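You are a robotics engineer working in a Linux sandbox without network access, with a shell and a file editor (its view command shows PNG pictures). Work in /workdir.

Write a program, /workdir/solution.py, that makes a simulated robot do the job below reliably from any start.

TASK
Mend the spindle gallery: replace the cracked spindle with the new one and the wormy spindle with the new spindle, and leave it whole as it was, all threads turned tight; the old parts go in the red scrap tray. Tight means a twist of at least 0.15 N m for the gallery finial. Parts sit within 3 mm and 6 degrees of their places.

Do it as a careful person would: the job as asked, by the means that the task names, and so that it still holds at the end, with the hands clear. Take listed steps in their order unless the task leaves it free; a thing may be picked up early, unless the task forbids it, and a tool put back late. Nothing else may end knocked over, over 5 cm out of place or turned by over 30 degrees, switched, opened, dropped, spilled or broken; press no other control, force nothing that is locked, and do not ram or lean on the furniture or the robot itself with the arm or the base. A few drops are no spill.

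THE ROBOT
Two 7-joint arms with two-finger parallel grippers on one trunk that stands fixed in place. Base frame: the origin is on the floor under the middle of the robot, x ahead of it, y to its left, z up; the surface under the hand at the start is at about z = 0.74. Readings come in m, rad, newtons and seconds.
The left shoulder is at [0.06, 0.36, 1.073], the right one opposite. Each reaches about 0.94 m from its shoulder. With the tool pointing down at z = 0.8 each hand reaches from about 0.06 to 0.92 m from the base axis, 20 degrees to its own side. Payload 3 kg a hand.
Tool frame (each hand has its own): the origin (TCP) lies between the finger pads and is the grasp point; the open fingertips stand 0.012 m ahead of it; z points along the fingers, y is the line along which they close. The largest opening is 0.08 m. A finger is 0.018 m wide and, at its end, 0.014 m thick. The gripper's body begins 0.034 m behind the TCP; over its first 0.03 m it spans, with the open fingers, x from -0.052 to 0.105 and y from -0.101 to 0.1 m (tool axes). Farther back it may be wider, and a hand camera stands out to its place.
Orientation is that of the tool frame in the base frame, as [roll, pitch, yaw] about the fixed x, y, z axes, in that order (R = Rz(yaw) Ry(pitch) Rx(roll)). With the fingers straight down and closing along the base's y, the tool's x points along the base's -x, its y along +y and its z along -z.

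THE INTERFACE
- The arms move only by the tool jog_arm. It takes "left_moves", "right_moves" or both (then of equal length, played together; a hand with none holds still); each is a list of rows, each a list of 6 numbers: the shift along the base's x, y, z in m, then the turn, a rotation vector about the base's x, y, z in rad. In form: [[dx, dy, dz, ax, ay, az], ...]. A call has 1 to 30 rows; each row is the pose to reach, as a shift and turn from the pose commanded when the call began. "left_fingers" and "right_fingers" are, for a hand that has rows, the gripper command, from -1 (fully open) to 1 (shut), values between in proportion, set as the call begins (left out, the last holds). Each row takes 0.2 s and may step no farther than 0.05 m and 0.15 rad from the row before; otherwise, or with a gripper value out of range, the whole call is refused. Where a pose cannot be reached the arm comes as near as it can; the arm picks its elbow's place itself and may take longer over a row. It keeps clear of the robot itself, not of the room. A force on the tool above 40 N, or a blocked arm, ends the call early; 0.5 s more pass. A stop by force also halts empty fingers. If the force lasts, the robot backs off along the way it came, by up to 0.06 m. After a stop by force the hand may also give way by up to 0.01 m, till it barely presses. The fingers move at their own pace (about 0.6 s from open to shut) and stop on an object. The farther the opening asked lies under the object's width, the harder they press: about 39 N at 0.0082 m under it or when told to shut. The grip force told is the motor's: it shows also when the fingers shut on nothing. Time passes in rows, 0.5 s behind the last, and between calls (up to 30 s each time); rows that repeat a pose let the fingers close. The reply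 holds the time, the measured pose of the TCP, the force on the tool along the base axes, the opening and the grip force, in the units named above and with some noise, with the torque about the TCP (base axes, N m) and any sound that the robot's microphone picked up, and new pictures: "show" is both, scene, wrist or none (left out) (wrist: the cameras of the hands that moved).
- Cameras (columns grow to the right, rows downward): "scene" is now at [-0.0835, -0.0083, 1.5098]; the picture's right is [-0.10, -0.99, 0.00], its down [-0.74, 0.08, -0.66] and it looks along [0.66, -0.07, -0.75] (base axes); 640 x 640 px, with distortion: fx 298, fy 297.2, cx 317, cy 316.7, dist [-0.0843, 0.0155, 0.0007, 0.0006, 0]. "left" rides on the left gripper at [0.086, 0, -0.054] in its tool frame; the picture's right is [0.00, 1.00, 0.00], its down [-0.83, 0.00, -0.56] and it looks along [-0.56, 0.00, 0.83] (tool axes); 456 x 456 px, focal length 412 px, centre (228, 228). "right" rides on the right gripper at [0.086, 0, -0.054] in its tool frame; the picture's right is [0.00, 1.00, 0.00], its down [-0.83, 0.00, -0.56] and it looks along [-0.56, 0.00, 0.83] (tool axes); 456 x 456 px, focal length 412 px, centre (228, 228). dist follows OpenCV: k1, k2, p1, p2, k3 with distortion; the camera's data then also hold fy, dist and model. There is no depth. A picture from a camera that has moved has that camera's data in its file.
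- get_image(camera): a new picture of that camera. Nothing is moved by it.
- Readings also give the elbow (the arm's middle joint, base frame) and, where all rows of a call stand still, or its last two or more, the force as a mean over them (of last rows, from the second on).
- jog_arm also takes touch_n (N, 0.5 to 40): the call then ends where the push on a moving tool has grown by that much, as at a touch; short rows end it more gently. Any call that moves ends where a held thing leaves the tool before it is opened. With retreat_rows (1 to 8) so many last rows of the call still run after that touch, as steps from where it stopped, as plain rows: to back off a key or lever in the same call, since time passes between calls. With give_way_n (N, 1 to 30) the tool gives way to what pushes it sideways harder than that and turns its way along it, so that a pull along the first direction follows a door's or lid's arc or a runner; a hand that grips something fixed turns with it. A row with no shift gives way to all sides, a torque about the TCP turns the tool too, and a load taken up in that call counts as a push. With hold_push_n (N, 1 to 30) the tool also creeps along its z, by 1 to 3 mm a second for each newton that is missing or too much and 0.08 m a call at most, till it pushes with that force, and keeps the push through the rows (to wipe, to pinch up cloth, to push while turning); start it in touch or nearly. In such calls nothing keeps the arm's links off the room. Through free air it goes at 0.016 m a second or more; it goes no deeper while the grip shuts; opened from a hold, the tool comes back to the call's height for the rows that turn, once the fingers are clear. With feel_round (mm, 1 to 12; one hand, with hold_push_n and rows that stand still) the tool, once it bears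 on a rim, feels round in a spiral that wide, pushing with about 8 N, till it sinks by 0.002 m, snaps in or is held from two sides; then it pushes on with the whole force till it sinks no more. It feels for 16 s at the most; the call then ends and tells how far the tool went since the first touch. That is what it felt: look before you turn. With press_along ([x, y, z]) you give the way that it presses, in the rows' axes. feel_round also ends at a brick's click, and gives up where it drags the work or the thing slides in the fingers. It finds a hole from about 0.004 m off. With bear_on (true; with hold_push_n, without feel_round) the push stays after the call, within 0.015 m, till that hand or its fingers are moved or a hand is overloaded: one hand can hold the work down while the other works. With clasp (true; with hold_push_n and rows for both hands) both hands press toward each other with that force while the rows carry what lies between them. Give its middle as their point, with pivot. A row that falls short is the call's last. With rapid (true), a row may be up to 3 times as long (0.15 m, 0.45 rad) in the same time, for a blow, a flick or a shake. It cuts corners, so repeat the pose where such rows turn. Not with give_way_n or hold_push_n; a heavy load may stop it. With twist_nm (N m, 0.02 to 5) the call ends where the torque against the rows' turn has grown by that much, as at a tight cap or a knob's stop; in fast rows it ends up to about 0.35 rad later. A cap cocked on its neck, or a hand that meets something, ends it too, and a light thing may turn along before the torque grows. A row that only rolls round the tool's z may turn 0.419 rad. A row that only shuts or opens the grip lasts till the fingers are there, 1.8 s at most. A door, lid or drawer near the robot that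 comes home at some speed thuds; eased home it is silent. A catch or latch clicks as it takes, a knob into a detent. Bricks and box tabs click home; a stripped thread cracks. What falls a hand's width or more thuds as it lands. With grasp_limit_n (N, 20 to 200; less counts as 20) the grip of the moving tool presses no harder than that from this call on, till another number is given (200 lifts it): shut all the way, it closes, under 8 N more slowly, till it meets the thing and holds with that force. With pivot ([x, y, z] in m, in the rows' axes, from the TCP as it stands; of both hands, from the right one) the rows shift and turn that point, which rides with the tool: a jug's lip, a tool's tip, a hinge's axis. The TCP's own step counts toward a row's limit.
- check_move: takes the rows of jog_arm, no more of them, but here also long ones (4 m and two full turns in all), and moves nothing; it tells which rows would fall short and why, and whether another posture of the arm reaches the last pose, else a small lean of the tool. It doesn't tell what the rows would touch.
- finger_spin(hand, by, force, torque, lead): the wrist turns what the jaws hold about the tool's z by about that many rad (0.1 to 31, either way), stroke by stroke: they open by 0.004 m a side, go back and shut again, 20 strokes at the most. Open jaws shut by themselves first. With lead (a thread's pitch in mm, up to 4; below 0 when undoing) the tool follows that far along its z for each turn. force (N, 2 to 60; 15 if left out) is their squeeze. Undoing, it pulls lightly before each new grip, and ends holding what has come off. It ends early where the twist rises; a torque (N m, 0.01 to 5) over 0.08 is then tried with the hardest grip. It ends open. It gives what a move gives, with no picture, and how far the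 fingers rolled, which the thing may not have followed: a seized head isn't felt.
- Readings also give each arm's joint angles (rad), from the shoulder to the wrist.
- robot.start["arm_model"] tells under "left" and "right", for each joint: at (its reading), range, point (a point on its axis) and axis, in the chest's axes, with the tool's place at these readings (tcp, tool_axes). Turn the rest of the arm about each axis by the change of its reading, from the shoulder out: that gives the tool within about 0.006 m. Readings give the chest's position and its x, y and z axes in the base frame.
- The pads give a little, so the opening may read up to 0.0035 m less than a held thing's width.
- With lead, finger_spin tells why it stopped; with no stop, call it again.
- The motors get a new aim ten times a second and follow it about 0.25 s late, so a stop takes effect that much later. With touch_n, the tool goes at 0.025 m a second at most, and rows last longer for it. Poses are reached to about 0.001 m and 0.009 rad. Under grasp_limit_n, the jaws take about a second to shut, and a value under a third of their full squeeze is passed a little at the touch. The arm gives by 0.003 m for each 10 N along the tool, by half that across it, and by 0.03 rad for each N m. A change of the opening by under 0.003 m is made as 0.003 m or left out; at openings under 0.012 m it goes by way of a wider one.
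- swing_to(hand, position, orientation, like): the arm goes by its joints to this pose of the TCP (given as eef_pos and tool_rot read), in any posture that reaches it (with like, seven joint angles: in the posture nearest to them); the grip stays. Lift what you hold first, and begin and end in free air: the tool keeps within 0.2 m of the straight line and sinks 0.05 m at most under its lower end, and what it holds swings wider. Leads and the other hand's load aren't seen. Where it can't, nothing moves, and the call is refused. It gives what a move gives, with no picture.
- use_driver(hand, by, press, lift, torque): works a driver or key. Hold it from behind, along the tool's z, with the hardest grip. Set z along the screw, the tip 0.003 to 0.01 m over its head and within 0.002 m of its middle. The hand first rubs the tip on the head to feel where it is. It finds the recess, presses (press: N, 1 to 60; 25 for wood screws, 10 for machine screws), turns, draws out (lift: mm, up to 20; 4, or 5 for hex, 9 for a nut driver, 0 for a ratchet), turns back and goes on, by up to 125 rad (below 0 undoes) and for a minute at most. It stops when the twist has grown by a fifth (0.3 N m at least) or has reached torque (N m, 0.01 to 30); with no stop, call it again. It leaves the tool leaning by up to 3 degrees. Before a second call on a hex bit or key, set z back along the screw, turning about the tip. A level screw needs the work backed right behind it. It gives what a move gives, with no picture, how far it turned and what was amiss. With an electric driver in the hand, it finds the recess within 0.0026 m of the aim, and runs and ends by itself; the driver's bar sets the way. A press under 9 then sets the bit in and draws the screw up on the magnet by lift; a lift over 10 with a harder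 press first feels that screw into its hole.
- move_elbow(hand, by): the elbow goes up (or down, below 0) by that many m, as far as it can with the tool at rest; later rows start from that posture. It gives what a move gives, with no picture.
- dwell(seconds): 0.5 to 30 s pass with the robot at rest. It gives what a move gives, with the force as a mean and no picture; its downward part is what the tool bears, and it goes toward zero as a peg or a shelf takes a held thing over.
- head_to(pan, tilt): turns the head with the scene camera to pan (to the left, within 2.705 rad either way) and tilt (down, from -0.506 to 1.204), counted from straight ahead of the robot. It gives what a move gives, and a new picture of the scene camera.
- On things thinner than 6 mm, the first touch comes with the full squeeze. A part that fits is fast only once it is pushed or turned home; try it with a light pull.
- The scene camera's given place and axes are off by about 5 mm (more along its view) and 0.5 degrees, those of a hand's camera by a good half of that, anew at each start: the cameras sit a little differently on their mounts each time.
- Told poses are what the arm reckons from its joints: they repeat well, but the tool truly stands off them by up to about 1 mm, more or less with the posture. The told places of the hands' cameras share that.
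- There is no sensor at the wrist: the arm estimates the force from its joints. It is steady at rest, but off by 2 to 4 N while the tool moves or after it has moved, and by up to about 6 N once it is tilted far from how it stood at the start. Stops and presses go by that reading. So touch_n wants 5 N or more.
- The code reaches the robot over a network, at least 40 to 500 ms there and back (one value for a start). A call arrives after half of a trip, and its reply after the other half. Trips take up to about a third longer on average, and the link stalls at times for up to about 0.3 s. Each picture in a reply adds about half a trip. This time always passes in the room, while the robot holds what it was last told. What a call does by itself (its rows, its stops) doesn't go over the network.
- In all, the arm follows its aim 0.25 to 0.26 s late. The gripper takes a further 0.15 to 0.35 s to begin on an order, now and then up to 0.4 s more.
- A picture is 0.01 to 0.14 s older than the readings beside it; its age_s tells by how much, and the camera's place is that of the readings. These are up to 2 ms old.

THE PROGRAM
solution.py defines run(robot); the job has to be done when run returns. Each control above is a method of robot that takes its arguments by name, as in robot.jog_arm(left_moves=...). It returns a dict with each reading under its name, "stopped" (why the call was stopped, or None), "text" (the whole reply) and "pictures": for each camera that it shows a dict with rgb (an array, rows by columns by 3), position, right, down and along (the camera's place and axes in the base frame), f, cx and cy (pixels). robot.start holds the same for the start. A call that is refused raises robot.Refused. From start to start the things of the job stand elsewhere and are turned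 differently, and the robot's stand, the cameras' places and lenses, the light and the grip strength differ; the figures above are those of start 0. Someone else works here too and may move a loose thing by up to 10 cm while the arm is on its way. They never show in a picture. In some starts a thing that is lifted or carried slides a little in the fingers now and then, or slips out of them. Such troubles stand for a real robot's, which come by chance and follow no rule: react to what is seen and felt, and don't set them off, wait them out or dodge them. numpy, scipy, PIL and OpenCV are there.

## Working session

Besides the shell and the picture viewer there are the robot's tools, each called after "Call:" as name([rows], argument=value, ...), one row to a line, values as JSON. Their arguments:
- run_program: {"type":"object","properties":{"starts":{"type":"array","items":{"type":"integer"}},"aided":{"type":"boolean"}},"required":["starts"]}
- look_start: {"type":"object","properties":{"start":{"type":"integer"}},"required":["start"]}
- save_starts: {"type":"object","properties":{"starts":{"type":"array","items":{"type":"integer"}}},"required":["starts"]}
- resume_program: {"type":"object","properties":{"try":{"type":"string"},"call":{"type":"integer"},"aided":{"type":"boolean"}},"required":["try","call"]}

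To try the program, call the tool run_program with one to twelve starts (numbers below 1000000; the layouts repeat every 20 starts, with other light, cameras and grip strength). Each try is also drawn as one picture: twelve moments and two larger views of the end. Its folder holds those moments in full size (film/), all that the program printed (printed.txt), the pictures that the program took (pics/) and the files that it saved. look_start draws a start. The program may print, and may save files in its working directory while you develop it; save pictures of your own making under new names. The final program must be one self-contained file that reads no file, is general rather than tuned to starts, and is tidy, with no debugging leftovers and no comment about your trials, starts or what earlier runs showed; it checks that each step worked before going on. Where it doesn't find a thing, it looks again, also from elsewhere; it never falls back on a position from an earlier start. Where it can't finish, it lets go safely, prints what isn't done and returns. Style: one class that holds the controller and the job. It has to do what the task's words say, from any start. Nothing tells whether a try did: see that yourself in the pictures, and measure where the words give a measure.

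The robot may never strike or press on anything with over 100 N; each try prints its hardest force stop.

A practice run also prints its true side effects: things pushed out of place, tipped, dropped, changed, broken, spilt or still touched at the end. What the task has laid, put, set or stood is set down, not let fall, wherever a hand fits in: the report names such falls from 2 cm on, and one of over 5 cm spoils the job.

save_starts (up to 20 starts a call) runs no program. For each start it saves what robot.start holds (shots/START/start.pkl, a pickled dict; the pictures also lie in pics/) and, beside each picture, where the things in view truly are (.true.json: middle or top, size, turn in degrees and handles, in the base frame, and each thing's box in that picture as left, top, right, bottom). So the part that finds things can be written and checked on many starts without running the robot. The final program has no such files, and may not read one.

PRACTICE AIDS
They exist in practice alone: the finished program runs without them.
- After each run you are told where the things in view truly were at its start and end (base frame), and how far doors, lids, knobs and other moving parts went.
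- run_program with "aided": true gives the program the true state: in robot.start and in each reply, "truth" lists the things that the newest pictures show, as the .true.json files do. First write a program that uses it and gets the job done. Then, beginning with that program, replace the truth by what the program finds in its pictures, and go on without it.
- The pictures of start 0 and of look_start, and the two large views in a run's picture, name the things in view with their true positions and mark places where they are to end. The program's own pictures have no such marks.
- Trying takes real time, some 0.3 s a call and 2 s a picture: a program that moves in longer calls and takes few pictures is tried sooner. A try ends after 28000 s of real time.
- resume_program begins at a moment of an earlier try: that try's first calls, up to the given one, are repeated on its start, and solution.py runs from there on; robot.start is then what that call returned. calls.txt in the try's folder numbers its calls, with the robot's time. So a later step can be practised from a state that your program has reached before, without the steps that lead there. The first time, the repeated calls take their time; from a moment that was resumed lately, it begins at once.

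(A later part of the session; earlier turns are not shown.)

```bash
cd /workdir && cp src/a_vision.py dev/a_vision_v27.py && cp src/b_job.py dev/b_job_v29.py && wc -l src/*.py && cat dev/build.sh && cat src/a_vision.py
```

```text
  536 src/a_vision.py
 1250 src/b_job.py
 1786 total
#!/bin/bash
cd /workdir
cat src/a_vision.py src/b_job.py > solution.py
[ "$1" = final ] || cat dev/hooks.py >> solution.py
for f in "${@:2}"; do cat $f >> solution.py; done
python3 -m py_compile solution.py && wc -l solution.py; rm -rf __pycache__; date
"""Mends the spindle gallery: swaps its cracked and its wormy spindle for the new ones.

One hand unscrews the finial and holds the top rail aside while the other changes the spindles.
Things are found by their colour and outline, and measured by fitting their shapes to the edges
in the pictures. Shapes are given in mm; everything else is in m and rad.
"""
import itertools
from contextlib import suppress
from types import SimpleNamespace as NS

import cv2
import numpy as np
from scipy.ndimage import gaussian_filter1d
from scipy.spatial.transform import Rotation

MM = 0.001
X, Y, UP = np.eye(3)


# ---------------------------------------------------------------- poses

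def turn(vector):
    return Rotation.from_rotvec(vector).as_matrix()


def pose(p=(0, 0, 0), R=None):
    T = np.eye(4)
    T[:3, 3] = p
    if R is not None:
        T[:3, :3] = R
    return T


def nudge(T, d):
    """T shifted by d[:3] and turned by d[3:], both in its own axes."""
    return T @ pose(d[:3], turn(d[3:]))


def place(T, points):
    return np.asarray(points, float) @ T[:3, :3].T + T[:3, 3]


def inverse(T):
    return pose(-T[:3, :3].T @ T[:3, 3], T[:3, :3].T)


def raised(T, height):
    return pose(UP * height) @ T


def apart(A, B):
    return float(np.linalg.norm(A[:3, 3] - B[:3, 3]))


def heading(T):
    return float(np.arctan2(T[1, 0], T[0, 0]))


def upright(T):
    return pose(T[:3, 3], turn(UP * heading(T)))


def tilt(T):
    return float(np.arccos(np.clip(T[2, 2], -1, 1)))


def unit(v):
    return v / np.maximum(np.linalg.norm(v, axis=-1, keepdims=True), 1e-12)


def lattice(span, step, axes=(X, Y)):
    """Shifts on a square grid that reaches span along each of the axes, both ways."""
    line = np.arange(-round(span / step), round(span / step) + 1) * step
    return np.array(list(itertools.product(line, repeat=len(axes)))) @ np.array(axes)


def turned(T, angles, axis=UP):
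    """Copies of pose T, turned on the spot by each of the angles."""
    return [pose(T[:3, 3], turn(axis * angle) @ T[:3, :3]) for angle in angles]


# ---------------------------------------------------------------- shapes

def box(size, z, at=(0, 0)):
    low = np.array([at[0] - size[0] / 2, at[1] - size[1] / 2, z[0]]) * MM
    high = np.array([at[0] + size[0] / 2, at[1] + size[1] / 2, z[1]]) * MM
    return NS(kind='box', low=low, high=high)


def lathe(profile, at=(0, 0), lift=0):
    """A turned solid; the profile lists (height, radius) from the bottom up."""
    z, r = np.array(profile, float).T * MM
    z, at = z + lift * MM, np.array(at) * MM
    return NS(kind='lathe', z=z, r=r, at=at, low=np.r_[at - r.max(), z[0]], high=np.r_[at + r.max(), z[-1]])


def bore(radius, z, at=(0, 0)):
    return NS(kind='bore', r=radius * MM, z=z * MM, at=np.array(at) * MM)


def thing(tint, shapes, trim=(), screens=(), inset=1.5):
    """shapes have the tint, from inset within their outline on; trim is of another colour; screens only hide edges."""
    return NS(tint=tint, shapes=[*shapes, *trim], tinted=len(shapes), inset=inset * MM,
              solids=[s for s in (*shapes, *trim, *screens) if s.kind != 'bore'])


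def hidden(solids, points, eye, skin=0.15 * MM):
    """Which points have one of the solids between them and the eye."""
    way = eye - points
    way[np.abs(way) < 1e-9] = 1e-9
    out = np.zeros(len(points), bool)
    for s in solids:
        a, b = (s.low + skin - points) / way, (s.high - skin - points) / way
        enter = np.maximum(np.minimum(a, b).max(1), 0)
        leave = np.minimum(np.maximum(a, b).min(1), 1)
        hit = np.flatnonzero((enter < leave) & ~out)
        if s.kind == 'lathe' and len(hit):
            t = np.linspace(enter[hit], leave[hit], 40, axis=1)
            q = points[hit, None] + t[..., None] * way[hit, None]
            radius = np.linalg.norm(q[..., :2] - s.at, axis=2)
            hit = hit[(radius < np.interp(q[..., 2], s.z, s.r) - skin).any(1)]
        out[hit] = True
    return out


def ring(at, radius, z, gap):
    angle = np.linspace(0, 2 * np.pi, int(np.clip(2 * np.pi * radius / gap, 12, 64)), endpoint=False)
    out = np.c_[np.cos(angle), np.sin(angle), 0 * angle]
    return np.r_[at, z] + radius * out, np.cross(UP, out), out


def outline(s, eye, gap):
    """Yields (points, tangents, outward directions, is-silhouette) for the edges of a shape."""
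    if s.kind == 'bore':
        points, tangents, out = ring(s.at, s.r, s.z, gap / 2)
        if eye[2] > s.z:
            yield points, tangents, -out, np.ones(len(points), bool)
    elif s.kind == 'box':
        axes = np.eye(3)
        for k, i, j in ((0, 1, 2), (1, 2, 0), (2, 0, 1)):
            count = max(2, int((s.high[k] - s.low[k]) / gap / 2))
            along = np.linspace(s.low[k], s.high[k], count + 2)[1:-1]
            for (si, ci), (sj, cj) in itertools.product(((-1, s.low[i]), (1, s.high[i])),
                                                        ((-1, s.low[j]), (1, s.high[j]))):
                faces = int(si * (eye[i] - ci) > 0) + int(sj * (eye[j] - cj) > 0)
                if faces:
                    yield (np.outer(along, axes[k]) + ci * axes[i] + cj * axes[j], np.tile(axes[k], (count, 1)),
                           np.tile(si * axes[i] + sj * axes[j], (count, 1)), np.full(count, faces == 1))
    else:
        z, r = np.r_[s.z[0], s.z, s.z[-1]], np.r_[0, s.r, 0]
        slope = unit(np.c_[np.diff(r), np.diff(z)])
        e = eye[:2] - s.at
        far, bearing = np.linalg.norm(e) + 1e-9, np.arctan2(e[1], e[0])
        for i, (dr, dz) in enumerate(slope):
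            if i:
                points, tangents, out = ring(s.at, r[i], z[i], gap)
                normals = [b * out - a * UP for a, b in slope[i - 1:i + 1]]
                faces = sum(((n * (eye - points)).sum(1) > 0).astype(int) for n in normals)
                bend = slope[i - 1, 0] * dz - slope[i - 1, 1] * dr
                keep = ((faces == 1) & (bend > 0)) | ((faces == 2) & (bend > 0.6))
                yield points[keep], tangents[keep], (normals[0] + normals[1])[keep], faces[keep] == 1
            cosine = (r[i] + (eye[2] - z[i]) * dr / dz) / far if dz > 0.1 else 1.0
            count = round((z[i + 1] - z[i]) / gap)
            if abs(cosine) < 1 and count:
                share = (np.arange(count) + 0.5) / count
                for angle in (bearing + np.arccos(cosine), bearing - np.arccos(cosine)):
                    out = np.array([np.cos(angle), np.sin(angle), 0])
                    step = (r[i + 1] - r[i]) * out + (z[i + 1] - z[i]) * UP
                    yield (np.r_[s.at, z[i]] + r[i] * out + np.outer(share, step), np.tile(unit(step), (count, 1)),
                           np.tile(dz * out - dr * UP, (count, 1)), np.ones(count, bool))


# ---------------------------------------------------------------- the things of the job

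SPINDLE_PROFILE = [(-11.2, 2.75), (-9.3, 4.5), (0, 4.5), (0, 9.45), (7.8, 9.45), (10.4, 6.1), (15.2, 8.1),
                   (19.8, 6.1), (32.1, 10.45), (41.6, 10.5), (65.8, 5.85), (71.2, 8.15), (76, 6), (79.3, 9.5),
                   (87.6, 9.5), (87.6, 4.05), (96.2, 4.05), (98.5, 2.1)]
FINIAL_PROFILE = [(0, 13.1), (10.3, 13.1), (13.2, 7.5), (17.5, 9.3), (25, 7.1), (30, 0.2)]
POST_PROFILE = [(44, 11), (48.6, 7.85), (62.2, 12.2), (84, 7.85), (90.6, 11)]

# Places in the gallery's own axes: x across it, away from the robot, y along it, z up from its underside.
SLOTS = (-102, -52, 52, 102)
POSTS = (-152, 0, 152)
TABLE_Z, SLOT_Z, RAIL_Z, FINIAL_Z = -12, 22, 117, 124
STAND_HOLES, STAND_Z = (-30, 30), 24

BOARD = [box((90, 389), (TABLE_Z, 0))] + [box((14, 33), (0, 16.5), (x, y)) for x in (-30, 30) for y in (-168, 168)]
FRAME = [box((44, 340), (0, SLOT_Z))] + [
    part for xy in ((0, y) for y in POSTS)
    for part in (box((25.2, 25.2), (22, 44), xy), lathe(POST_PROFILE, xy), box((25, 25), (90.6, 109.8), xy))]
STUD = lathe([(109.8, 2.9), (129, 2.9), (130, 2)])
PINS = [lathe([(109.8, 4), (120, 4), (122.5, 2.2)], (0, y)) for y in POSTS if y]


def rail_shapes(z):
    """The rail's bar and its holes, with its middle at that height."""
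    return [box((34, 340), (z - 7, z + 7))], [bore(5, z + 7, (0, y)) for y in SLOTS + POSTS if y]


def gallery(slots=SLOTS, rail=True, finial=True):
    """The gallery with spindles in these slots, and with or without its rail and finial."""
    spindles = [lathe(SPINDLE_PROFILE, (0, y), SLOT_Z) for y in slots]
    holes = [bore(4.9, SLOT_Z, (0, y)) for y in SLOTS if y not in slots]
    if not rail:
        return thing('teal', FRAME, [STUD, *PINS, *holes, *spindles], BOARD)
    bar, rail_holes = rail_shapes(RAIL_Z)
    top = lathe(FINIAL_PROFILE, lift=FINIAL_Z) if finial else STUD
    return thing('teal', FRAME + bar, [top, *rail_holes], BOARD + spindles)


def stand(holes=STAND_HOLES):
    """The stand with spindles in these holes."""
    return thing('wood', [box((50, 120), (0, STAND_Z))] + [lathe(SPINDLE_PROFILE, (0, y), STAND_Z) for y in holes],
                 [bore(4.9, STAND_Z, (0, y)) for y in STAND_HOLES if y not in holes])


SPINDLE = thing('wood', [lathe(SPINDLE_PROFILE)])
PALE_SPINDLE = thing('pale', SPINDLE.shapes)
SPINDLE_AREA = 2100  # in square mm: what a spindle that lies on a surface hides of it
FINIAL = thing('gold', [lathe(FINIAL_PROFILE)])
RAIL = thing('teal', *rail_shapes(0))
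TRAY = thing('red', [box((133, 188), (0, 34.5))], inset=4)
TRAY_FLOOR = 4
TRAY_WALLS = [box((135, 190), (0, TRAY_FLOOR))] + [
    wall for k in (-1, 1) for wall in (box((3, 190), (0, 35), (66 * k, 0)), box((135, 3), (0, 35), (0, 93.5 * k)))]

# The leaflet behind the gallery is a sloping sheet on a prop, known by the bars in its drawings. z runs up the sheet.
DRAWINGS = [box((0.2, 60), (z + 4 * k - 6, z + 4 * k + 6), (0, y + 30 * k))
            for y, z in ((135, 180), (0, 172), (-135, 169), (-135, 221)) for k in (-1, 1)]
LEAFLET = thing('teal', DRAWINGS, [box((2, 420), (0, 303), (1.1, 0))], [box((120, 400), (0, 280), (62, 0))], inset=4)
LEAFLET_LEAN = np.pi / 6


# ---------------------------------------------------------------- pictures

def ramp(value, low, high):
    return np.clip((value - low) / (high - low), 0, 1)


def make_view(picture, mount, covers, cast=None):
    """A picture with its camera's pose and its colour maps.

    covers are (solids, pose) that block the sight. cast is about the hue in which this camera shows grey; without
    it, the picture has to be a wide one, which is mostly grey.
    """
    told = pose(picture['position'], Rotation.from_matrix(
        np.c_[picture['right'], picture['down'], picture['along']]).as_matrix())
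    rgb = cv2.GaussianBlur(np.asarray(picture['rgb'], np.float32), (0, 0), 0.6)
    level = np.log(cv2.GaussianBlur(rgb, (0, 0), 0.7) + 8)
    hue = level[..., :2] - level[..., 1:]
    cast = np.median(hue, (0, 1)) if cast is None else cast
    hue -= np.median(np.vstack([hue[np.abs(hue - cast).max(2) < 0.15], cast]), 0)
    reddish, yellowish = hue[..., 0], hue[..., 1]
    red, gold = ramp(reddish - yellowish, 0.2, 0.5), ramp(yellowish, 0.4, 0.6) * ramp(reddish, -0.2, 0.0)
    wood = ramp(yellowish, 0.07, 0.18) * ramp(reddish, -0.15, 0.0) * (1 - red) * (1 - gold)
    tints = dict(teal=ramp(-reddish, 0.1, 0.4), red=red, gold=gold, plain=1 - ramp(np.abs(hue).max(2), 0.1, 0.2),
                 wood=wood, pale=wood * (1 - ramp(reddish + yellowish, 0.4, 0.48)))
    return NS(rgb=rgb, tints=tints, told=told, eye=nudge(told, mount), covers=list(covers), cast=cast,
              focal=np.array([picture['f'], picture.get('fy', picture['f'])]),
              centre=np.array([picture['cx'], picture['cy']]), dist=picture.get('dist'))


def tinted(view, tint):
    """The view with one of its colour maps in place of the picture, which leaves few edges to mistake."""
    return NS(**{**vars(view), 'rgb': np.dstack([view.tints[tint] * 200] * 3).astype(np.float32)})


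def project(view, points, eye=None):
    q = place(inverse(view.eye if eye is None else eye), points)
    depth = np.maximum(q[..., 2], 1e-4)
    x, y = np.clip(q[..., 0] / depth, -2, 2), np.clip(q[..., 1] / depth, -2, 2)
    if view.dist is not None:
        k1, k2, p1, p2, k3 = view.dist
        r2 = x * x + y * y
        gain = 1 + r2 * (k1 + r2 * (k2 + r2 * k3))
        x, y = (x * gain + 2 * p1 * x * y + p2 * (r2 + 2 * x * x), y * gain + 2 * p2 * x * y + p1 * (r2 + 2 * y * y))
    return np.stack([x, y], -1) * view.focal + view.centre


def in_frame(view, pixels, margin=0):
    rows, columns = view.rgb.shape[:2]
    u, v = pixels[..., 0], pixels[..., 1]
    return (u >= margin) & (v >= margin) & (u <= columns - 1 - margin) & (v <= rows - 1 - margin)


def sample(image, pixels):
    flat = np.asarray(pixels, np.float32).reshape(-1, 2)
    padded = np.zeros((len(flat) // 1000 + 1, 1000, 2), np.float32)
    padded.reshape(-1, 2)[:len(flat)] = flat
    values = cv2.remap(image, padded, None, cv2.INTER_LINEAR, borderMode=cv2.BORDER_REPLICATE)
    return values.reshape(-1, *image.shape[2:])[:len(flat)].reshape(*pixels.shape[:-1], *image.shape[2:])


def behind(view, points, things, skin=0.15 * MM):
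    """Which points lie behind one of the things, which are (solids, pose)."""
    out = np.zeros(len(points), bool)
    for solids, T in things:
        out |= hidden(solids, place(inverse(T), points), place(inverse(T), view.eye[:3, 3]), skin)
    return out


def in_sight(view, points):
    return in_frame(view, project(view, points), 3) & ~behind(view, points, view.covers)


def covered(view, things):
    """The view, with these things blocking the sight as well."""
    return NS(**{**vars(view), 'covers': view.covers + list(things)})


def pixel_size(view, T):
    return max(apart(view.eye, T), 0.1) / view.focal[0]


def trace(view, what, T, spacing=3.0):
    """The visible edge points of a thing at pose T, with their pixels and outward normals there."""
    eye = place(inverse(T), view.eye[:3, 3])
    parts = [(*edge, np.full(len(edge[0]), i < what.tinted)) for i, s in enumerate(what.shapes)
             for edge in outline(s, eye, spacing * pixel_size(view, T))]
    nothing = (*np.empty((3, 0, 3)), *np.empty((2, 0), bool))
    points, tangents, outward, silhouette, coloured = (np.concatenate(c) for c in zip(nothing, *parts))
    keep = np.flatnonzero(in_sight(view, place(T, points)))
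    keep = keep[~hidden(what.solids, points[keep], eye)]
    points = points[keep]
    pixels = project(view, place(T, points))
    along = unit(project(view, place(T, points + 1e-4 * tangents[keep])) - pixels)
    normals = np.c_[along[:, 1], -along[:, 0]]
    out = project(view, place(T, points + 1e-4 * outward[keep])) - pixels
    normals *= np.where((normals * out).sum(1) < 0, -1, 1)[:, None]
    return NS(points=points, pixels=pixels, normals=normals, silhouette=silhouette[keep], tinted=coloured[keep])


def contrast(view, what, T, shifts, inset):
    """For each shift of pose T: how far the thing's tint lies just inside its outline and not just outside."""
    marks = trace(view, what, T, 5.0)
    rim = np.flatnonzero(marks.silhouette & marks.tinted)
    if len(rim) < 8:
        return np.zeros(len(shifts))
    rim = rim[np.linspace(0, len(rim) - 1, min(len(rim), 70)).astype(int)]
    pixels = project(view, place(T, marks.points[rim]) + shifts[:, None])
    out = max(1.5, inset / pixel_size(view, T)) * marks.normals[rim]
    tint = view.tints[what.tint]
    return ((sample(tint, pixels - out) - sample(tint, pixels + out)) * in_frame(view, pixels)).mean(1)


def search(views, what, poses, shifts, inset, count=1):
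    """The best few of all poses with all shifts, by contrast, no two at the same place and turned alike."""
    scores = np.array([sum(contrast(view, what, T, shifts, inset) for view in views) for T in poses])
    found = []
    for _ in range(count):
        i, j = np.unravel_index(scores.argmax(), scores.shape)
        found.append(pose(shifts[j]) @ poses[i])
        alike = [np.trace(T[:3, :3].T @ poses[i][:3, :3]) > 2.5 for T in poses]
        scores[np.ix_(alike, np.linalg.norm(shifts - shifts[j], axis=1) < 4 * inset)] = -np.inf
    return found


def find_edges(view, marks, reach):
    """For each mark, how far along its normal the clearest edge within reach lies, and how sure that is."""
    steps = np.arange(-reach - 2, reach + 2.01, 0.5)
    along = marks.normals[:, ::-1] * [-1, 1]
    lines = marks.pixels[:, None] + steps[None, :, None] * marks.normals[:, None]
    colours = sum(sample(view.rgb, lines + k * along[:, None]) for k in (-1, 0, 1)) / 3
    slope = np.linalg.norm(gaussian_filter1d(colours, 1.4, axis=1, order=1, mode='nearest'), axis=2) * 2
    clarity = slope / (np.linalg.norm(colours, axis=2).mean(1, keepdims=True) + 40)
    peak = (slope >= np.roll(slope, 1, 1)) & (slope > np.roll(slope, -1, 1)) & (np.abs(steps) <= reach)
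    score = peak * clarity / (clarity + 0.04) * np.exp(-0.5 * (steps / reach) ** 2)
    best = np.clip(score.argmax(1), 1, len(steps) - 2)
    rows = np.arange(len(best))
    a, b, c = (slope[rows, best + k] for k in (-1, 0, 1))
    offset = steps[best] + 0.5 * np.clip((a - c) / np.minimum(2 * (a - 2 * b + c), -1e-6), -0.5, 0.5)
    return offset, peak[rows, best] * ramp(clarity[rows, best], 0.008, 0.038)


def fit(views, what, T, spread, reach=6, axes=None, mount=None):
    """Refines pose T so that the thing's edges lie on those in the pictures, up to reach pixels away.

    spread is how far the pose may be off, along and about its own axes or those of the pose axes. With
    a mount, the camera's offset from its told place is refined too. support is the share of the outline
    that was found.
    """
    axes = T if axes is None else axes
    rest = inverse(axes) @ T
    spread, x = np.maximum(spread, 1e-6), np.zeros(6)
    if mount is not None:
        spread, x = np.r_[spread, [3 * MM] * 3, [0.006] * 3], np.r_[x, mount]
    for reach in np.geomspace(reach, 2, 4 + int(reach / 2)).round():
        found = []
        for view in views:
            if mount is not None:
                view.eye = nudge(view.told, x[6:])
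            marks = trace(view, what, nudge(axes, x[:6]) @ rest)
            if marks.silhouette.sum() >= 6:
                offset, sure = find_edges(view, marks, reach)
                found.append((view, marks, marks.pixels + offset[:, None] * marks.normals, sure))
        if not found:
            return NS(T=T, support=0.0, contrast=0.0, mount=mount)

        def misses(x):
            at = nudge(axes, x[:6]) @ rest
            return np.concatenate([
                ((project(v, place(at, m.points), None if mount is None else nudge(v.told, x[6:])) - seen)
                 * m.normals).sum(1) for v, m, seen, _ in found])

        sure, miss = np.concatenate([f[3] for f in found]), misses(x)
        J = np.stack([(misses(x + 1e-5 * e) - miss) / 1e-5 for e in np.eye(len(x))], 1) * spread
        step = np.zeros(len(x))
        for scale in np.geomspace(reach / 2, max(0.6, reach / 6), 6):
            weight = sure / (1 + ((miss + J @ step) / scale) ** 2) ** 2 / 4
            step = -np.linalg.solve(J.T @ (J * weight[:, None]) + np.eye(len(x)), J.T @ (weight * miss) + x / spread)
        x = x + step * spread
    good = (np.abs(miss + J @ step) < 1.0) & (sure > 0.3)
    T = nudge(axes, x[:6]) @ rest
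    return NS(T=T, support=float(good[np.concatenate([f[1].silhouette for f in found])].mean()), mount=x[6:],
              contrast=float(np.mean([contrast(f[0], what, T, np.zeros((1, 3)), what.inset) for f in found])))


def merit(found):
    return found.support * found.contrast


def gaps(points, obstacles):
    """How far each point is from the nearest of the obstacles, which are (solids, pose)."""
    gap = np.full(len(points), np.inf)
    for solids, T in obstacles:
        local = place(inverse(T), points)
        for s in solids:
            x, y, z = (local - np.clip(local, s.low, s.high)).T
            if s.kind == 'lathe':
                x, y = np.maximum(np.hypot(*(local[:, :2] - s.at).T) - s.r.max(), 0), 0
            gap = np.minimum(gap, np.sqrt(x * x + y * y + z * z))
    return gap


def locate(view, what, guess, span, angles=(0,), spread=(5 * MM, 5 * MM, 0, 0, 0, 0.05), avoid=()):
    """The best fit of a thing that stands within span of the guess, turned by one of the angles."""
    step = np.clip(span / 30, 3 * MM, 8 * MM)
    shifts = lattice(span, step)
    shifts = shifts[gaps(guess[:3, 3] + shifts, avoid) > 0.02]
    pitch = abs(angles[1] - angles[0]) if len(angles) > 1 else 0.0
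    fits = []
    for T in search([view], what, turned(guess, angles), shifts, 4 * MM, count=3):
        finer = turned(T, np.unique(np.linspace(-0.6, 0.6, 7) * pitch))
        T, = search([view], what, finer, lattice(1.5 * step, step / 4), 2 * MM)
        fits.append(fit([view], what, T, spread, np.clip(3 * MM / pixel_size(view, T), 2, 6), upright(T)))
    return max(fits, key=merit)


def strays(views, tint, points, alike):
    """The points that show the tint in two views and lack it in none. Known things alike in tint do not count."""
    def shows(view, points):
        pixels = project(view, points)
        return in_frame(view, pixels) & (sample(view.tints[tint], pixels) > 0.5)

    points = points[sum(shows(view, points) for view in views) >= 2]
    for view in views:
        lacking = np.flatnonzero(~shows(view, points))
        points = np.delete(points, lacking[in_sight(view, points[lacking])], 0)
    seen = [shows(view, points) & in_sight(view, points) for view in views]
    apart_from_known = sum(mask & ~behind(view, points + 0.3 * unit(points - view.eye[:3, 3]), alike, -2 * MM)
                           for mask, view in zip(seen, views))
    return points[(apart_from_known >= 1) & (apart_from_known + sum(seen) >= 4)]


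def rods(points, length, radius):
    """Yields the middle and direction of straight runs among the points, the fullest first."""
    dice = np.random.default_rng(0)
    while len(points) >= 8:
        a, b = points[dice.integers(len(points), size=(2, 300))]
        off = points - (a + b)[:, None] / 2
        along = (off * unit(b - a)[:, None]).sum(2)
        near = (np.abs(along) < length / 2) & ((off ** 2).sum(2) - along ** 2 < radius ** 2)
        best = near[near.sum(1).argmax()]
        if best.sum() < 8:
            return
        run, points = points[best], points[~best]
        yield run.mean(0), np.linalg.svd(run - run.mean(0), full_matrices=False)[2][0]


def lying(way):
    """The rotation that points z that way and keeps y level, with x pointing downward."""
    return turn(UP * np.arctan2(way[1], way[0])) @ turn(Y * np.arccos(np.clip(way[2], -1, 1)))


def fit_along(views, what, centre, way):
    """The best fit of a thing that lies with its middle near the centre and its length about along the way."""
    body = what.solids[0]
    size, middle = body.high - body.low, (body.high + body.low) / 2
    along = lattice(size.max() / 2, size.max() / 40, [way])
    shifts = (along[:, None] + lattice(0.3 * np.median(size), 3 * MM, lying(way).T[:2])).reshape(-1, 3)
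    if what is RAIL:
        turns = [[lying(way) @ turn(UP * roll) @ np.array([Y, UP, X]).T] for roll in np.arange(6) * np.pi / 6]
    elif what is FINIAL:
        turns = [[turn(UP * yaw) @ turn(Y * tip) for yaw in np.arange(12 if tip else 1) * np.pi / 6]
                 for tip in (0.0, 0.8, 1.5, 2.0)]
        shifts = lattice(6 * MM, 2 * MM, np.eye(3))
    else:
        turns = [[lying(way)], [lying(-way)]]
    maps, spread, fits = [tinted(view, what.tint) for view in views], np.repeat([5 * MM, 0.15], 3), []
    for choice in turns:
        T, = search(views, what, [pose(centre - R @ middle, R) for R in choice], shifts, 2.5 * MM)
        T = fit(maps, what, T, spread, 8, T @ pose(middle)).T
        fits.append(fit(views, what, T, spread / 2, 4, T @ pose(middle)))
    found = max(fits, key=merit)
    return NS(**vars(found), centre=place(found.T, middle), way=found.T[:3, size.argmax()])


def find_fallen(views, what, points, possible, support):
    """The pose of a thing that lies any way among these points, with its middle at a possible place, or None."""
    size, fits = what.solids[0].high - what.solids[0].low, []
    for centre, way in itertools.islice(rods(points[possible(points)], size.max(), 0.6 * np.median(size)), 6):
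        steep = what is not FINIAL and abs(way[2]) > 0.75
        found = max((fit_along(views, what, centre, along) for along in ([way, UP] if steep else [way])), key=merit)
        for _ in range(3):
            again = fit_along(views, what, found.centre, found.way) if 0.08 < merit(found) < 0.45 else found
            if merit(again) < merit(found) + 0.005:
                break
            found = again
        if found.support > support and found.contrast > 0.25 and possible(found.centre[None])[0]:
            fits.append(found)
            if merit(found) > 0.45:
                break
    return max(fits, key=merit).T if fits else None


def blemishes(view, T):
    """Of the side of a spindle that faces the camera: the share that is dark, and the longest dark mark."""
    eye = place(inverse(T), view.eye[:3, 3])
    z, angle = np.meshgrid(np.arange(22, 64, 0.5) * MM, np.arctan2(eye[1], eye[0]) + np.linspace(-0.9, 0.9, 33),
                           indexing='ij')
    radius = np.interp(z, SPINDLE.shapes[0].z, SPINDLE.shapes[0].r)
    points = np.stack([radius * np.cos(angle), radius * np.sin(angle), z], -1)
    shade = np.pad(sample(view.rgb, project(view, place(T, points))).sum(2), 8, 'edge')
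    dark = (shade < 0.62 * cv2.morphologyEx(shade, cv2.MORPH_CLOSE, np.ones((15, 15), np.uint8)))[8:-8, 8:-8]
    stats = cv2.connectedComponentsWithStats(dark.astype(np.uint8))[2]
    return NS(share=float(dark.mean()), length=stats[1:, cv2.CC_STAT_HEIGHT].max(initial=0) * 0.5 * MM)
```

```bash
cd /workdir && sed -n 1,430p src/b_job.py
```

```text
# ---------------------------------------------------------------- the robot

SIDE = {'left': 1, 'right': -1}
TABLE_HEIGHT = 0.74
FINGERTIP = 12
STUD_LENGTH = 6
ARM_ROOM = 0.14
FINIAL_LYING = 2.0  # how far the axis of a finial that lies on its side is from upright
HALF_TURN = np.arange(-6, 6) * np.pi / 12
FULL_TURN = np.arange(-12, 12) * np.pi / 12

# The hand behind its fingers, in the tool's axes: body, connector, camera, its bracket, grip handle, wrist.
HAND = [box((42, 204), (-112, -34)), box((26, 34), (-83, -44), (-40, 0)), box((39, 30), (-85, -47), (93.5, 0)),
        box((55, 16), (-100, -70), (52.5, 0)), box((110, 180), (-152, -112)), box((90, 90), (-270, -152))]
CAMERA = pose([0.086, 0, -0.054], np.array([Y, [-0.8276, 0, -0.5613], [-0.5613, 0, 0.8276]]).T)


def fingers(opening):
    half = opening / MM / 2
    return [part for k in (-1, 1) for part in (box((19, 15), (-12, 12.5), (0, k * (half + 7))),
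                                               box((23, 25), (-34, -10), (0, k * (half + 13))))]


def skin(boxes, gap=8 * MM):
    """Points all over the faces of the boxes."""
    points = []
    for s in boxes:
        lines = [np.linspace(a, b, int((b - a) / gap) + 2) for a, b in zip(s.low, s.high)]
        grid = np.array(list(itertools.product(*lines)))
        points.append(grid[((grid == s.low) | (grid == s.high)).any(1)])
    return np.vstack(points)


HAND_SKIN = skin(HAND)


def tool_pose(p=(0, 0, 0), yaw=0.0, lean=0.0):
    """Fingers down. At yaw 0 the camera is on the robot's side; lean tips the fingers away from the camera."""
    return pose(p, turn(UP * yaw) @ turn(-Y * lean) @ np.diag([-1.0, 1.0, -1.0]))


def tool_yaw(T):
    return float(np.arctan2(-T[0, 1], T[1, 1]))


def viewpoint(target, distance, yaw=0.0, lean=0.0):
    """The tool pose at which the hand's camera looks at the target from that distance."""
    T = tool_pose(yaw=yaw, lean=lean)
    return pose(target - place(T @ CAMERA, UP * distance)) @ T


def untwisted(grip):
    """A tool pose that is given in a part's axes, turned round the part's z until it has no yaw."""
    return pose(R=turn(-UP * tool_yaw(grip))) @ grip


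def grip_lean(grip):
    """The lean of a tool pose that is given in a part's axes."""
    return float(np.arctan2(-grip[2, 0], -grip[2, 2]))


def wrap(angle):
    return (angle + np.pi) % (2 * np.pi) - np.pi


def at(x=0.0, y=0.0, z=0.0):
    """A shift given in mm, as a pose."""
    return pose(np.array([x, y, z]) * MM)


def make_part(name, what, widths, holds, leans, slack=6):
    """A thing to be moved, with the ways to hold it.

    The jaws close across its shaft's z, to one of the widths, at one of the holds along it. To be put in its
    place it has to be held by the first width, within slack of the first hold, and with a lean between the
    leans. home tells that it is still, or again, in its seat; T is its pose while it is known to lie loose.
    """
    return NS(name=name, what=what, widths=np.array(widths) * MM, holds=np.array(holds) * MM, leans=leans,
              slack=slack * MM, shaft=np.eye(4), home=True, T=None, last_seen=None)


def make_spindle(name, scrap=False):
    return make_part(name, SPINDLE, (19, 21), (83, 37, 4), None if scrap else (0.15, 1.05))


class GalleryMender:
    """The controller of both arms, and the job."""

    RESTING_POSTURE = [0.6, -0.75, -0.6, 2.55, -0.45, 1.27, 0.3]
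    FINIAL_GRIP = tool_pose([0, 0, 14 * MM])
    TIGHT_TWIST = 0.25
    NUDGES = ((0, 0), (0, 0), (1.3, 0), (-1.3, 0), (0, 1.3), (0, -1.3), (2.5, 0), (-2.5, 0))

    def __init__(self, robot):
        self.robot = robot
        self.now = robot.start
        self.shoulder = {hand: np.add(self.now['chest position'], self.now['arm_model'][hand]['point'][0])
                         for hand in SIDE}
        self.mount, self.cast = {camera: np.zeros(6) for camera in (*SIDE, 'scene')}, {}
        self.load = dict.fromkeys(SIDE)
        self.holder = self.fitter = None
        self.setbacks, self.blocked = 0, []
        self.base = self.stand = self.tray = self.leaflet = self.stud = None
        self.table, self.table_views = TABLE_HEIGHT, []
        self.filled, self.stocked = list(SLOTS), list(STAND_HOLES)
        self.scrap, self.scrapped = [], 0
        self.finial = make_part('finial', FINIAL, (26,), (5,), (-0.02, 0.02))
        self.rail = make_part('top rail', RAIL, (34, 14), sorted(range(-150, 151, 25), key=abs), (1.2, 1.65), 90)
        self.old = [make_spindle(name, scrap=True) for name in ('cracked spindle', 'wormy spindle')]
        self.undone = [f'the {part.name} is not {goal}' for part in self.old for goal in ('in the tray', 'replaced')]

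    # ------------------------------------------------------------ controller

    def call(self, control, **arguments):
        """Runs one control and returns why it stopped, if it did."""
        self.now = getattr(self.robot, control)(**arguments)
        return self.now['stopped']

    def fell_short(self):
        return 'out of reach' in self.now['text']

    def wound_up(self):
        """Whether the last call fell short because a joint came to its end."""
        return self.fell_short() and 'at its end' in self.now['text']

    def tool(self, hand):
        return pose(self.now[hand + '_eef_pos'], Rotation.from_euler('xyz', self.now[hand + '_tool_rot']).as_matrix())

    def opening(self, hand):
        return self.now[hand + '_opening']

    def held(self, hand):
        """The pose of the part in the hand."""
        return self.tool(hand) @ inverse(self.load[hand].grip)

    def bearing(self, hand, T):
        way = T[:3, 3] - self.shoulder[hand]
        return np.arctan2(way[1], way[0])

    def roll(self, hand, T):
        """About how far the last joint is from the middle of its range at tool pose T, as a turn to the left."""
        return wrap(tool_yaw(T) - self.bearing(hand, T) + SIDE[hand] * np.pi / 4)

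    def in_reach(self, hand, T):
        way = place(T, -0.21 * UP) - self.shoulder[hand]
        along = way @ T[:3, 2]
        stretch = np.hypot(along, np.linalg.norm(way - along * T[:3, 2]) - 0.088)
        return 0.2 < stretch < 0.705 and abs(self.roll(hand, T)) < 2.75

    def arm_gap(self, hand, T):
        """How far the hand at tool pose T is from the middle line of the other arm."""
        other, = set(SIDE) - {hand}
        wrist, palm = place(self.tool(other), np.outer([-0.21, -0.05], UP))
        joints = np.array([self.shoulder[other], self.now[other + '_elbow'], wrist, palm])
        arm = np.linspace(joints[:-1], joints[1:], 8).reshape(-1, 3)
        return np.linalg.norm(place(T, HAND_SKIN[::10])[:, None] - arm, axis=2).min()

    def path(self, hand, start, goal, step, turn_step):
        """Poses straight to the goal; the tool rolls the way round that the wrist allows."""
        axis = np.cross(start[:3, 2], goal[:3, 2])
        swing = unit(axis) * np.arctan2(np.linalg.norm(axis), start[:3, 2] @ goal[:3, 2])
        twist = heading(inverse(pose(R=turn(swing)) @ start) @ goal)
        allowed = self.roll(hand, start) + self.bearing(hand, start) - self.roll(hand, goal) - self.bearing(hand, goal)
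        twist = allowed + wrap(twist - allowed)
        count = int(max(apart(start, goal) / step, np.hypot(twist, np.linalg.norm(swing)) / turn_step)) + 1
        return [pose((1 - k) * start[:3, 3] + k * goal[:3, 3], turn(swing * k) @ start[:3, :3] @ turn(UP * twist * k))
                for k in np.arange(1, count + 1) / count]

    def rows(self, hand, poses):
        """The poses as shifts and turns from the tool's pose; the turns run on past half a circle."""
        tool, rows, last = self.tool(hand), [], np.zeros(3)
        for T in poses:
            way = Rotation.from_matrix(T[:3, :3] @ tool[:3, :3].T).as_rotvec()
            last = min(way, way - 2 * np.pi * unit(way), key=lambda option: np.linalg.norm(option - last))
            rows.append([*map(float, T[:3, 3] - tool[:3, 3]), *map(float, last)])
        return {hand + '_moves': rows}

    def route(self, hand, start, goal):
        """The corners of a way to the goal: over the gallery, or with a load no higher than need be."""
        part = self.load[hand]
        top = self.table + (0.172 if self.finial.home else 0.152) + (part.hang if part else 0.03)
        for height in [*np.arange(min(start[2, 3], goal[2, 3]) if part else top, top, 0.02), top]:
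            ends = [raised(end, height - end[2, 3]) if end[2, 3] < height - 0.005 else end for end in (start, goal)]
            if height == top or all(self.clearance(T, part.width, part) > 0.008
                                    for T in self.path(hand, *ends, 0.015, 0.1)):
                return [end for end in ends if end is not start and end is not goal] + [goal]

    def can_visit(self, hand, *goals):
        """Whether the arm gets to the goals, one after the other, from its present posture."""
        poses = [self.tool(hand)]
        for goal in goals:
            for corner in self.route(hand, poses[-1], goal):
                poses += self.path(hand, poses[-1], corner, 1.0, 0.7)
        return 'every row is in reach' in self.robot.check_move(**self.rows(hand, poses[1:31]))['text']

    def jog(self, hand, goal, step=0.04, turn_step=0.125, **options):
        """Moves the tool straight to the goal, and returns why it stopped, if it did."""
        while True:
            poses = self.path(hand, self.tool(hand), goal, step, turn_step)
            stopped = self.call('jog_arm', **self.rows(hand, poses[:22]), **options)
            if self.check_loads(hand):
                continue
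            if stopped or len(poses) <= 22 or apart(self.tool(hand), poses[21]) > 0.005 or self.fell_short():
                return stopped

    def move(self, hand, goal, step=0.04, **options):
        """A move that has to arrive."""
        stopped = self.jog(hand, goal, step, **options)
        if stopped or apart(self.tool(hand), goal) > 0.008:
            raise RuntimeError(f'the {hand} hand did not get through ({stopped or "out of reach"})')

    def settle(self, hand, goal, point=(0, 0, 0)):
        """Moves until the point, given in the tool's axes, is as near to its goal as the arm can bring it."""
        self.move(hand, goal, 0.02)
        for _ in range(4):
            tool = self.tool(hand)
            miss = place(goal, point) - place(tool, point)
            askew = Rotation.from_matrix(goal[:3, :3] @ tool[:3, :3].T).magnitude()
            if np.linalg.norm(miss[:2]) < 0.3 * MM and abs(miss[2]) < 0.7 * MM and askew < 0.006:
                break
            if np.linalg.norm(self.now[hand + '_ft_force']) > 14:
                raise RuntimeError(f'the {hand} hand bears on something')
            self.move(hand, goal if askew >= 0.006 else pose(miss) @ tool)

    def come_down(self, hand, goal, beyond=0.0):
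        """Lowers the tool to the goal, or that much beyond it, slowly at the last. Tells whether it met something."""
        return bool(self.jog(hand, raised(goal, 0.008), 0.01, touch_n=7)
                    or self.jog(hand, raised(goal, -beyond), 0.002, touch_n=6))

    def travel(self, hand, goal, strict=True):
        """Goes to the goal round the known things; unless strict, as near to it as the arm reaches.

        On the way down to the table it feels for things that are not known.
        """
        for corner in self.route(hand, self.tool(hand), goal):
            options = dict(step=0.025 if self.load[hand] else 0.04)
            if corner[2, 3] < self.table + 0.12 and unit(self.tool(hand)[:3, 3] - corner[:3, 3])[2] > 0.95:
                options = dict(step=0.015, touch_n=15)
            if strict:
                self.move(hand, corner, **options)
            elif self.jog(hand, corner, **options):
                raise RuntimeError(f'the {hand} hand met something ({self.now["stopped"]})')

    def park(self, hand):
        """Brings the hand back beside the work, and its arm into a posture far from the ends of its joints."""
        spot = [0.42, 0.41 * SIDE[hand], 1.1]
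        self.travel(hand, tool_pose(spot), strict=False)
        if self.tool(hand)[2, 3] < 1.0:
            self.jog(hand, raised(self.tool(hand), spot[2] - self.tool(hand)[2, 3]))
        if np.abs(np.subtract(self.now[hand + '_joint angles'], self.RESTING_POSTURE)).max() > 0.3:
            self.call('swing_to', hand=hand, position=spot, orientation=[np.pi, 0.0, np.pi], like=self.RESTING_POSTURE)

    def unfold(self, hand):
        """Brings the arm from its rest out over the gallery, a posture from which it gets to all sides and back."""
        self.park(hand)
        self.travel(hand, self.base @ at(z=FINIAL_Z + 70) @ tool_pose(), strict=False)

    def set_jaws(self, hand, opening, **options):
        self.call('jog_arm', **{hand + '_moves': [[0.0] * 6], hand + '_fingers': float(1 - opening / 0.04)}, **options)

    def grasp(self, hand, part, grip):
        """Shuts the jaws on the part; grip is the tool's pose in the part's axes."""
        self.set_jaws(hand, 0.0, grasp_limit_n=200)
        width = min(part.widths, key=lambda width: abs(width - MM - self.opening(hand)))
        if not -5 * MM < self.opening(hand) - width < 2 * MM:
            self.set_jaws(hand, min(0.08, max(part.widths[0], self.opening(hand)) + 0.014))
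            raise RuntimeError(f'the jaws did not get a proper hold of the {part.name}')
        part.grip = nudge(grip, [0, inverse(grip)[1, 3], 0, 0, 0, 0])
        part.width, part.home, part.T, self.load[hand] = width, False, None, part
        part.hang = max(0.03, self.tool(hand)[2, 3] - place(self.held(hand), skin(part.what.solids))[:, 2].min())

    def release(self, hand):
        part = self.load[hand]
        part.last_seen, self.load[hand] = self.held(hand), None
        self.set_jaws(hand, part.width + 0.013)

    def check_loads(self, busy):
        """Notes parts that have slipped out of the jaws. Tells whether the last call was cut short by that."""
        cut_short = 'left the tool' in (self.now['stopped'] or '')
        if cut_short:
            self.call('dwell', seconds=1.0)
        for hand, part in self.load.items():
            if part and (self.opening(hand) < 4 * MM or self.now[hand + '_gripper_force'] < 3):
                part.last_seen, self.load[hand] = self.held(hand), None
                if hand == busy:
                    raise RuntimeError(f'the {part.name} slipped out of the {hand} hand')
                print(f'The {part.name} slipped out of the {hand} hand; it will be picked up again.')
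        return cut_short

    # ------------------------------------------------------------ seeing

    def look(self, camera):
        picture = self.robot.get_image(camera=camera)['pictures'][camera]
        covers = [(fingers(self.opening(hand)) + ([] if hand == camera else HAND), self.tool(hand)) for hand in SIDE]
        view = make_view(picture, self.mount[camera], covers, self.cast.get(camera))
        self.cast[camera] = view.cast
        return view

    def look_from(self, hand, T):
        """A view from tool pose T, or as near to it as the arm reaches. An arm that winds itself up starts afresh."""
        self.travel(hand, T, strict=False)
        if self.wound_up() and not self.load[hand]:
            self.park(hand)
            self.travel(hand, T, strict=False)
        return self.look(hand)

    def look_at_gallery(self, hand, point, distance, yaw=0.0, lean=0.0):
        return self.look_from(hand, self.base @ viewpoint(np.array(point) * MM, distance, yaw, lean))

    def look_at_table(self, hand, spot, distance, yaw, lean):
        """A view of a spot on the table. Where the other arm is in the way, it is taken more from the side."""
        tool = self.tool(hand)
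        for k in range(20):
            aside = pose(spot + Y * SIDE[hand] * 0.03 * max(k - 8, 0), turn(-X * SIDE[hand] * 0.05 * min(k, 8)))
            T = aside @ viewpoint(0.03 * UP, distance, yaw, lean)
            room = [self.arm_gap(hand, way) for way in (tool, *self.path(hand, tool, T, 0.08, 0.5))]
            if room[-1] > ARM_ROOM and min(room) > min(ARM_ROOM, room[0] - 0.02):
                break
        return self.look_from(hand, T)

    def gallery(self):
        return gallery(self.filled, self.rail.home, self.finial.home)

    def obstacles(self, tint=None):
        """The known things as (solids, pose); with a tint, only the fixed ones of that colour."""
        whole = self.gallery()
        teal = whole.solids[:whole.tinted]
        known = [('teal', teal, self.base), ('wood', whole.solids[len(teal):], self.base),
                 ('wood', stand(self.stocked).solids, self.stand), ('red', TRAY_WALLS, self.tray)]
        known += [(None, part.what.solids, part.T) for part in (self.finial, self.rail)]
        known += [(None, SPINDLE.solids, T) for T in self.scrap] + [(None, LEAFLET.solids[-2:], self.leaflet)]
        return [(solids, T) for colour, solids, T in known if T is not None and tint in (None, colour)]

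    def clearance(self, T, opening, load=None):
        """How near the hand, and its load if given, come to the known things; the fingers may come a bit nearer."""
        body, tips, things = place(T, HAND_SKIN), place(T, skin(fingers(opening), 5 * MM)), self.obstacles()
        if load:
            body = np.vstack([body, place(T @ inverse(load.grip), skin(load.what.solids))])
        return min(gaps(body, things).min(), gaps(tips, things).min() + 2.5 * MM, body[:, 2].min() - self.table)

    def has_room(self, hand, T, opening, margin=3 * MM):
        """Whether the hand can come down to tool pose T."""
        return (self.in_reach(hand, T) and place(T, skin(fingers(opening), 1.0))[:, 2].min() > self.table + 0.5 * MM
                and all(self.clearance(raised(T, height), opening) > margin for height in (0, 0.02, 0.05, 0.09))
                and self.arm_gap(hand, raised(T, 0.16)) > ARM_ROOM)

    def past_load(self, hand, view):
        """The view, with what the hand holds blocking the sight."""
        return covered(view, [(self.load[hand].what.solids, self.held(hand))] if self.load[hand] else [])

    def measure_base(self, views):
        """Measures the gallery anew, since it has some play in its cleats."""
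        for span in (2 * MM, 6 * MM):
            found = max((fit(views, self.gallery(), pose(shift) @ self.base, [2 * MM, 2 * MM, MM, 0.002, 0.002, 0.006])
                         for shift in lattice(span, 2 * MM)), key=lambda f: f.support)
            if found.support > 0.45:
                self.base = upright(found.T)
                return found.T
        raise RuntimeError('the gallery is not to be seen where it stood')

    def measure_load(self, hand, view):
        """Measures how the part sits in the jaws, since it may have slid or turned. Tells whether it was seen."""
        part, tool = self.load[hand], self.tool(hand)

        def best_fit(guesses):
            return max((fit([view], part.what, T, [3 * MM, 0.7 * MM, 3 * MM, 0.005, 0.04, 0.005], axes=tool)
                        for T in guesses), key=merit)

        poses = [nudge(tool, [0, 0, 0, 0, angle, 0]) @ inverse(part.grip) for angle in np.linspace(-0.4, 0.4, 21)]
        shifts = lattice(0.018, 1.5 * MM, tool[:3, [0, 2]].T)
        shifts = np.vstack([shifts + across for across in lattice(1.5 * MM, 1.5 * MM, [tool[:3, 1]])])
        found = best_fit([*poses[4:-4], *search([view], part.what, poses, shifts, 1.5 * MM, count=3)])
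        found = best_fit(pose(tool[:3, 0] * x * MM) @ found.T for x in range(-8, 9, 2))
        if merit(found) < 0.2:
            self.check_loads(hand)
            return False
        part.grip = inverse(found.T) @ tool
        return True

    def look_past_load(self, hand):
        """Measures the load, and returns the view past it. A load that cannot be made out is set down."""
        part, view = self.load[hand], self.look(hand)
        if not self.measure_load(hand, view):
            self.lay_aside(hand)
            raise RuntimeError(f'the {part.name} was not to be seen in the {hand} hand')
        return self.past_load(hand, view)

    def under(self, points, height=0.0):
        """The spots on the table under the points, or that high over it."""
        return points * [1, 1, 0] + (self.table + height) * UP

    def spots_round(self, T, step):
        """Spots on the table under T and round it, the nearest first, but none far behind the gallery."""
        spots = self.under(T[:3, 3]) + sorted(lattice(step, step), key=np.linalg.norm)
        return [spots[0], *spots[1:][place(inverse(self.base), spots[1:])[:, 0] < 0.08]]

    def seek(self, hand, name, what, guess, angles):
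        """Finds a thing that stands on the table near the guess, looking round more widely if need be.

        A find counts only in a view that is aimed right at it, and so shows the whole thing.
        """
        for spot in self.spots_round(guess, 0.16):
            for _ in range(3):
                view = self.past_load(hand, self.look_at_table(hand, spot, 0.36, 0.0, -0.15))
                found = locate(view, what, pose(spot), 0.14, angles, avoid=[(BOARD, self.base)])
                if apart(found.T, pose(spot)) < 0.04 and found.contrast > 0.25 and found.support + found.contrast > 1.0:
                    return found.T, view
                if apart(found.T, pose(spot)) < 0.04 or merit(found) < 0.12:
                    break
                spot = found.T[:3, 3]
        raise RuntimeError(f'the {name} is not to be found')

    def seek_tray(self, hand):
        """Finds the tray, and the spindles in it by how much of its floor they hide."""
        self.tray, view = self.seek(hand, 'scrap tray', TRAY, self.tray, HALF_TURN)
        floor = lattice(0.09, 2 * MM)
        floor = place(self.tray @ at(z=TRAY_FLOOR + 10), floor[np.abs(floor[:, 0]) < 0.063])
        bare = sample(view.tints['red'] + view.tints['gold'], project(view, floor)) > 0.5
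        taken = floor[in_sight(view, floor) & ~bare]
        runs = itertools.islice(rods(taken, 0.11, 0.012), round(len(taken) * 2 ** 2 / SPINDLE_AREA))
        self.scrap = [pose(middle, lying(way)) @ at(z=-44) for middle, way in runs]

    def seek_stand(self, hand):
        self.stand, _ = self.seek(hand, 'stand of the new spindles', stand(self.stocked), self.stand, FULL_TURN)

    def look_round(self, hand, spot):
        """Views of a spot on the table from several sides."""
        self.park(hand)
```

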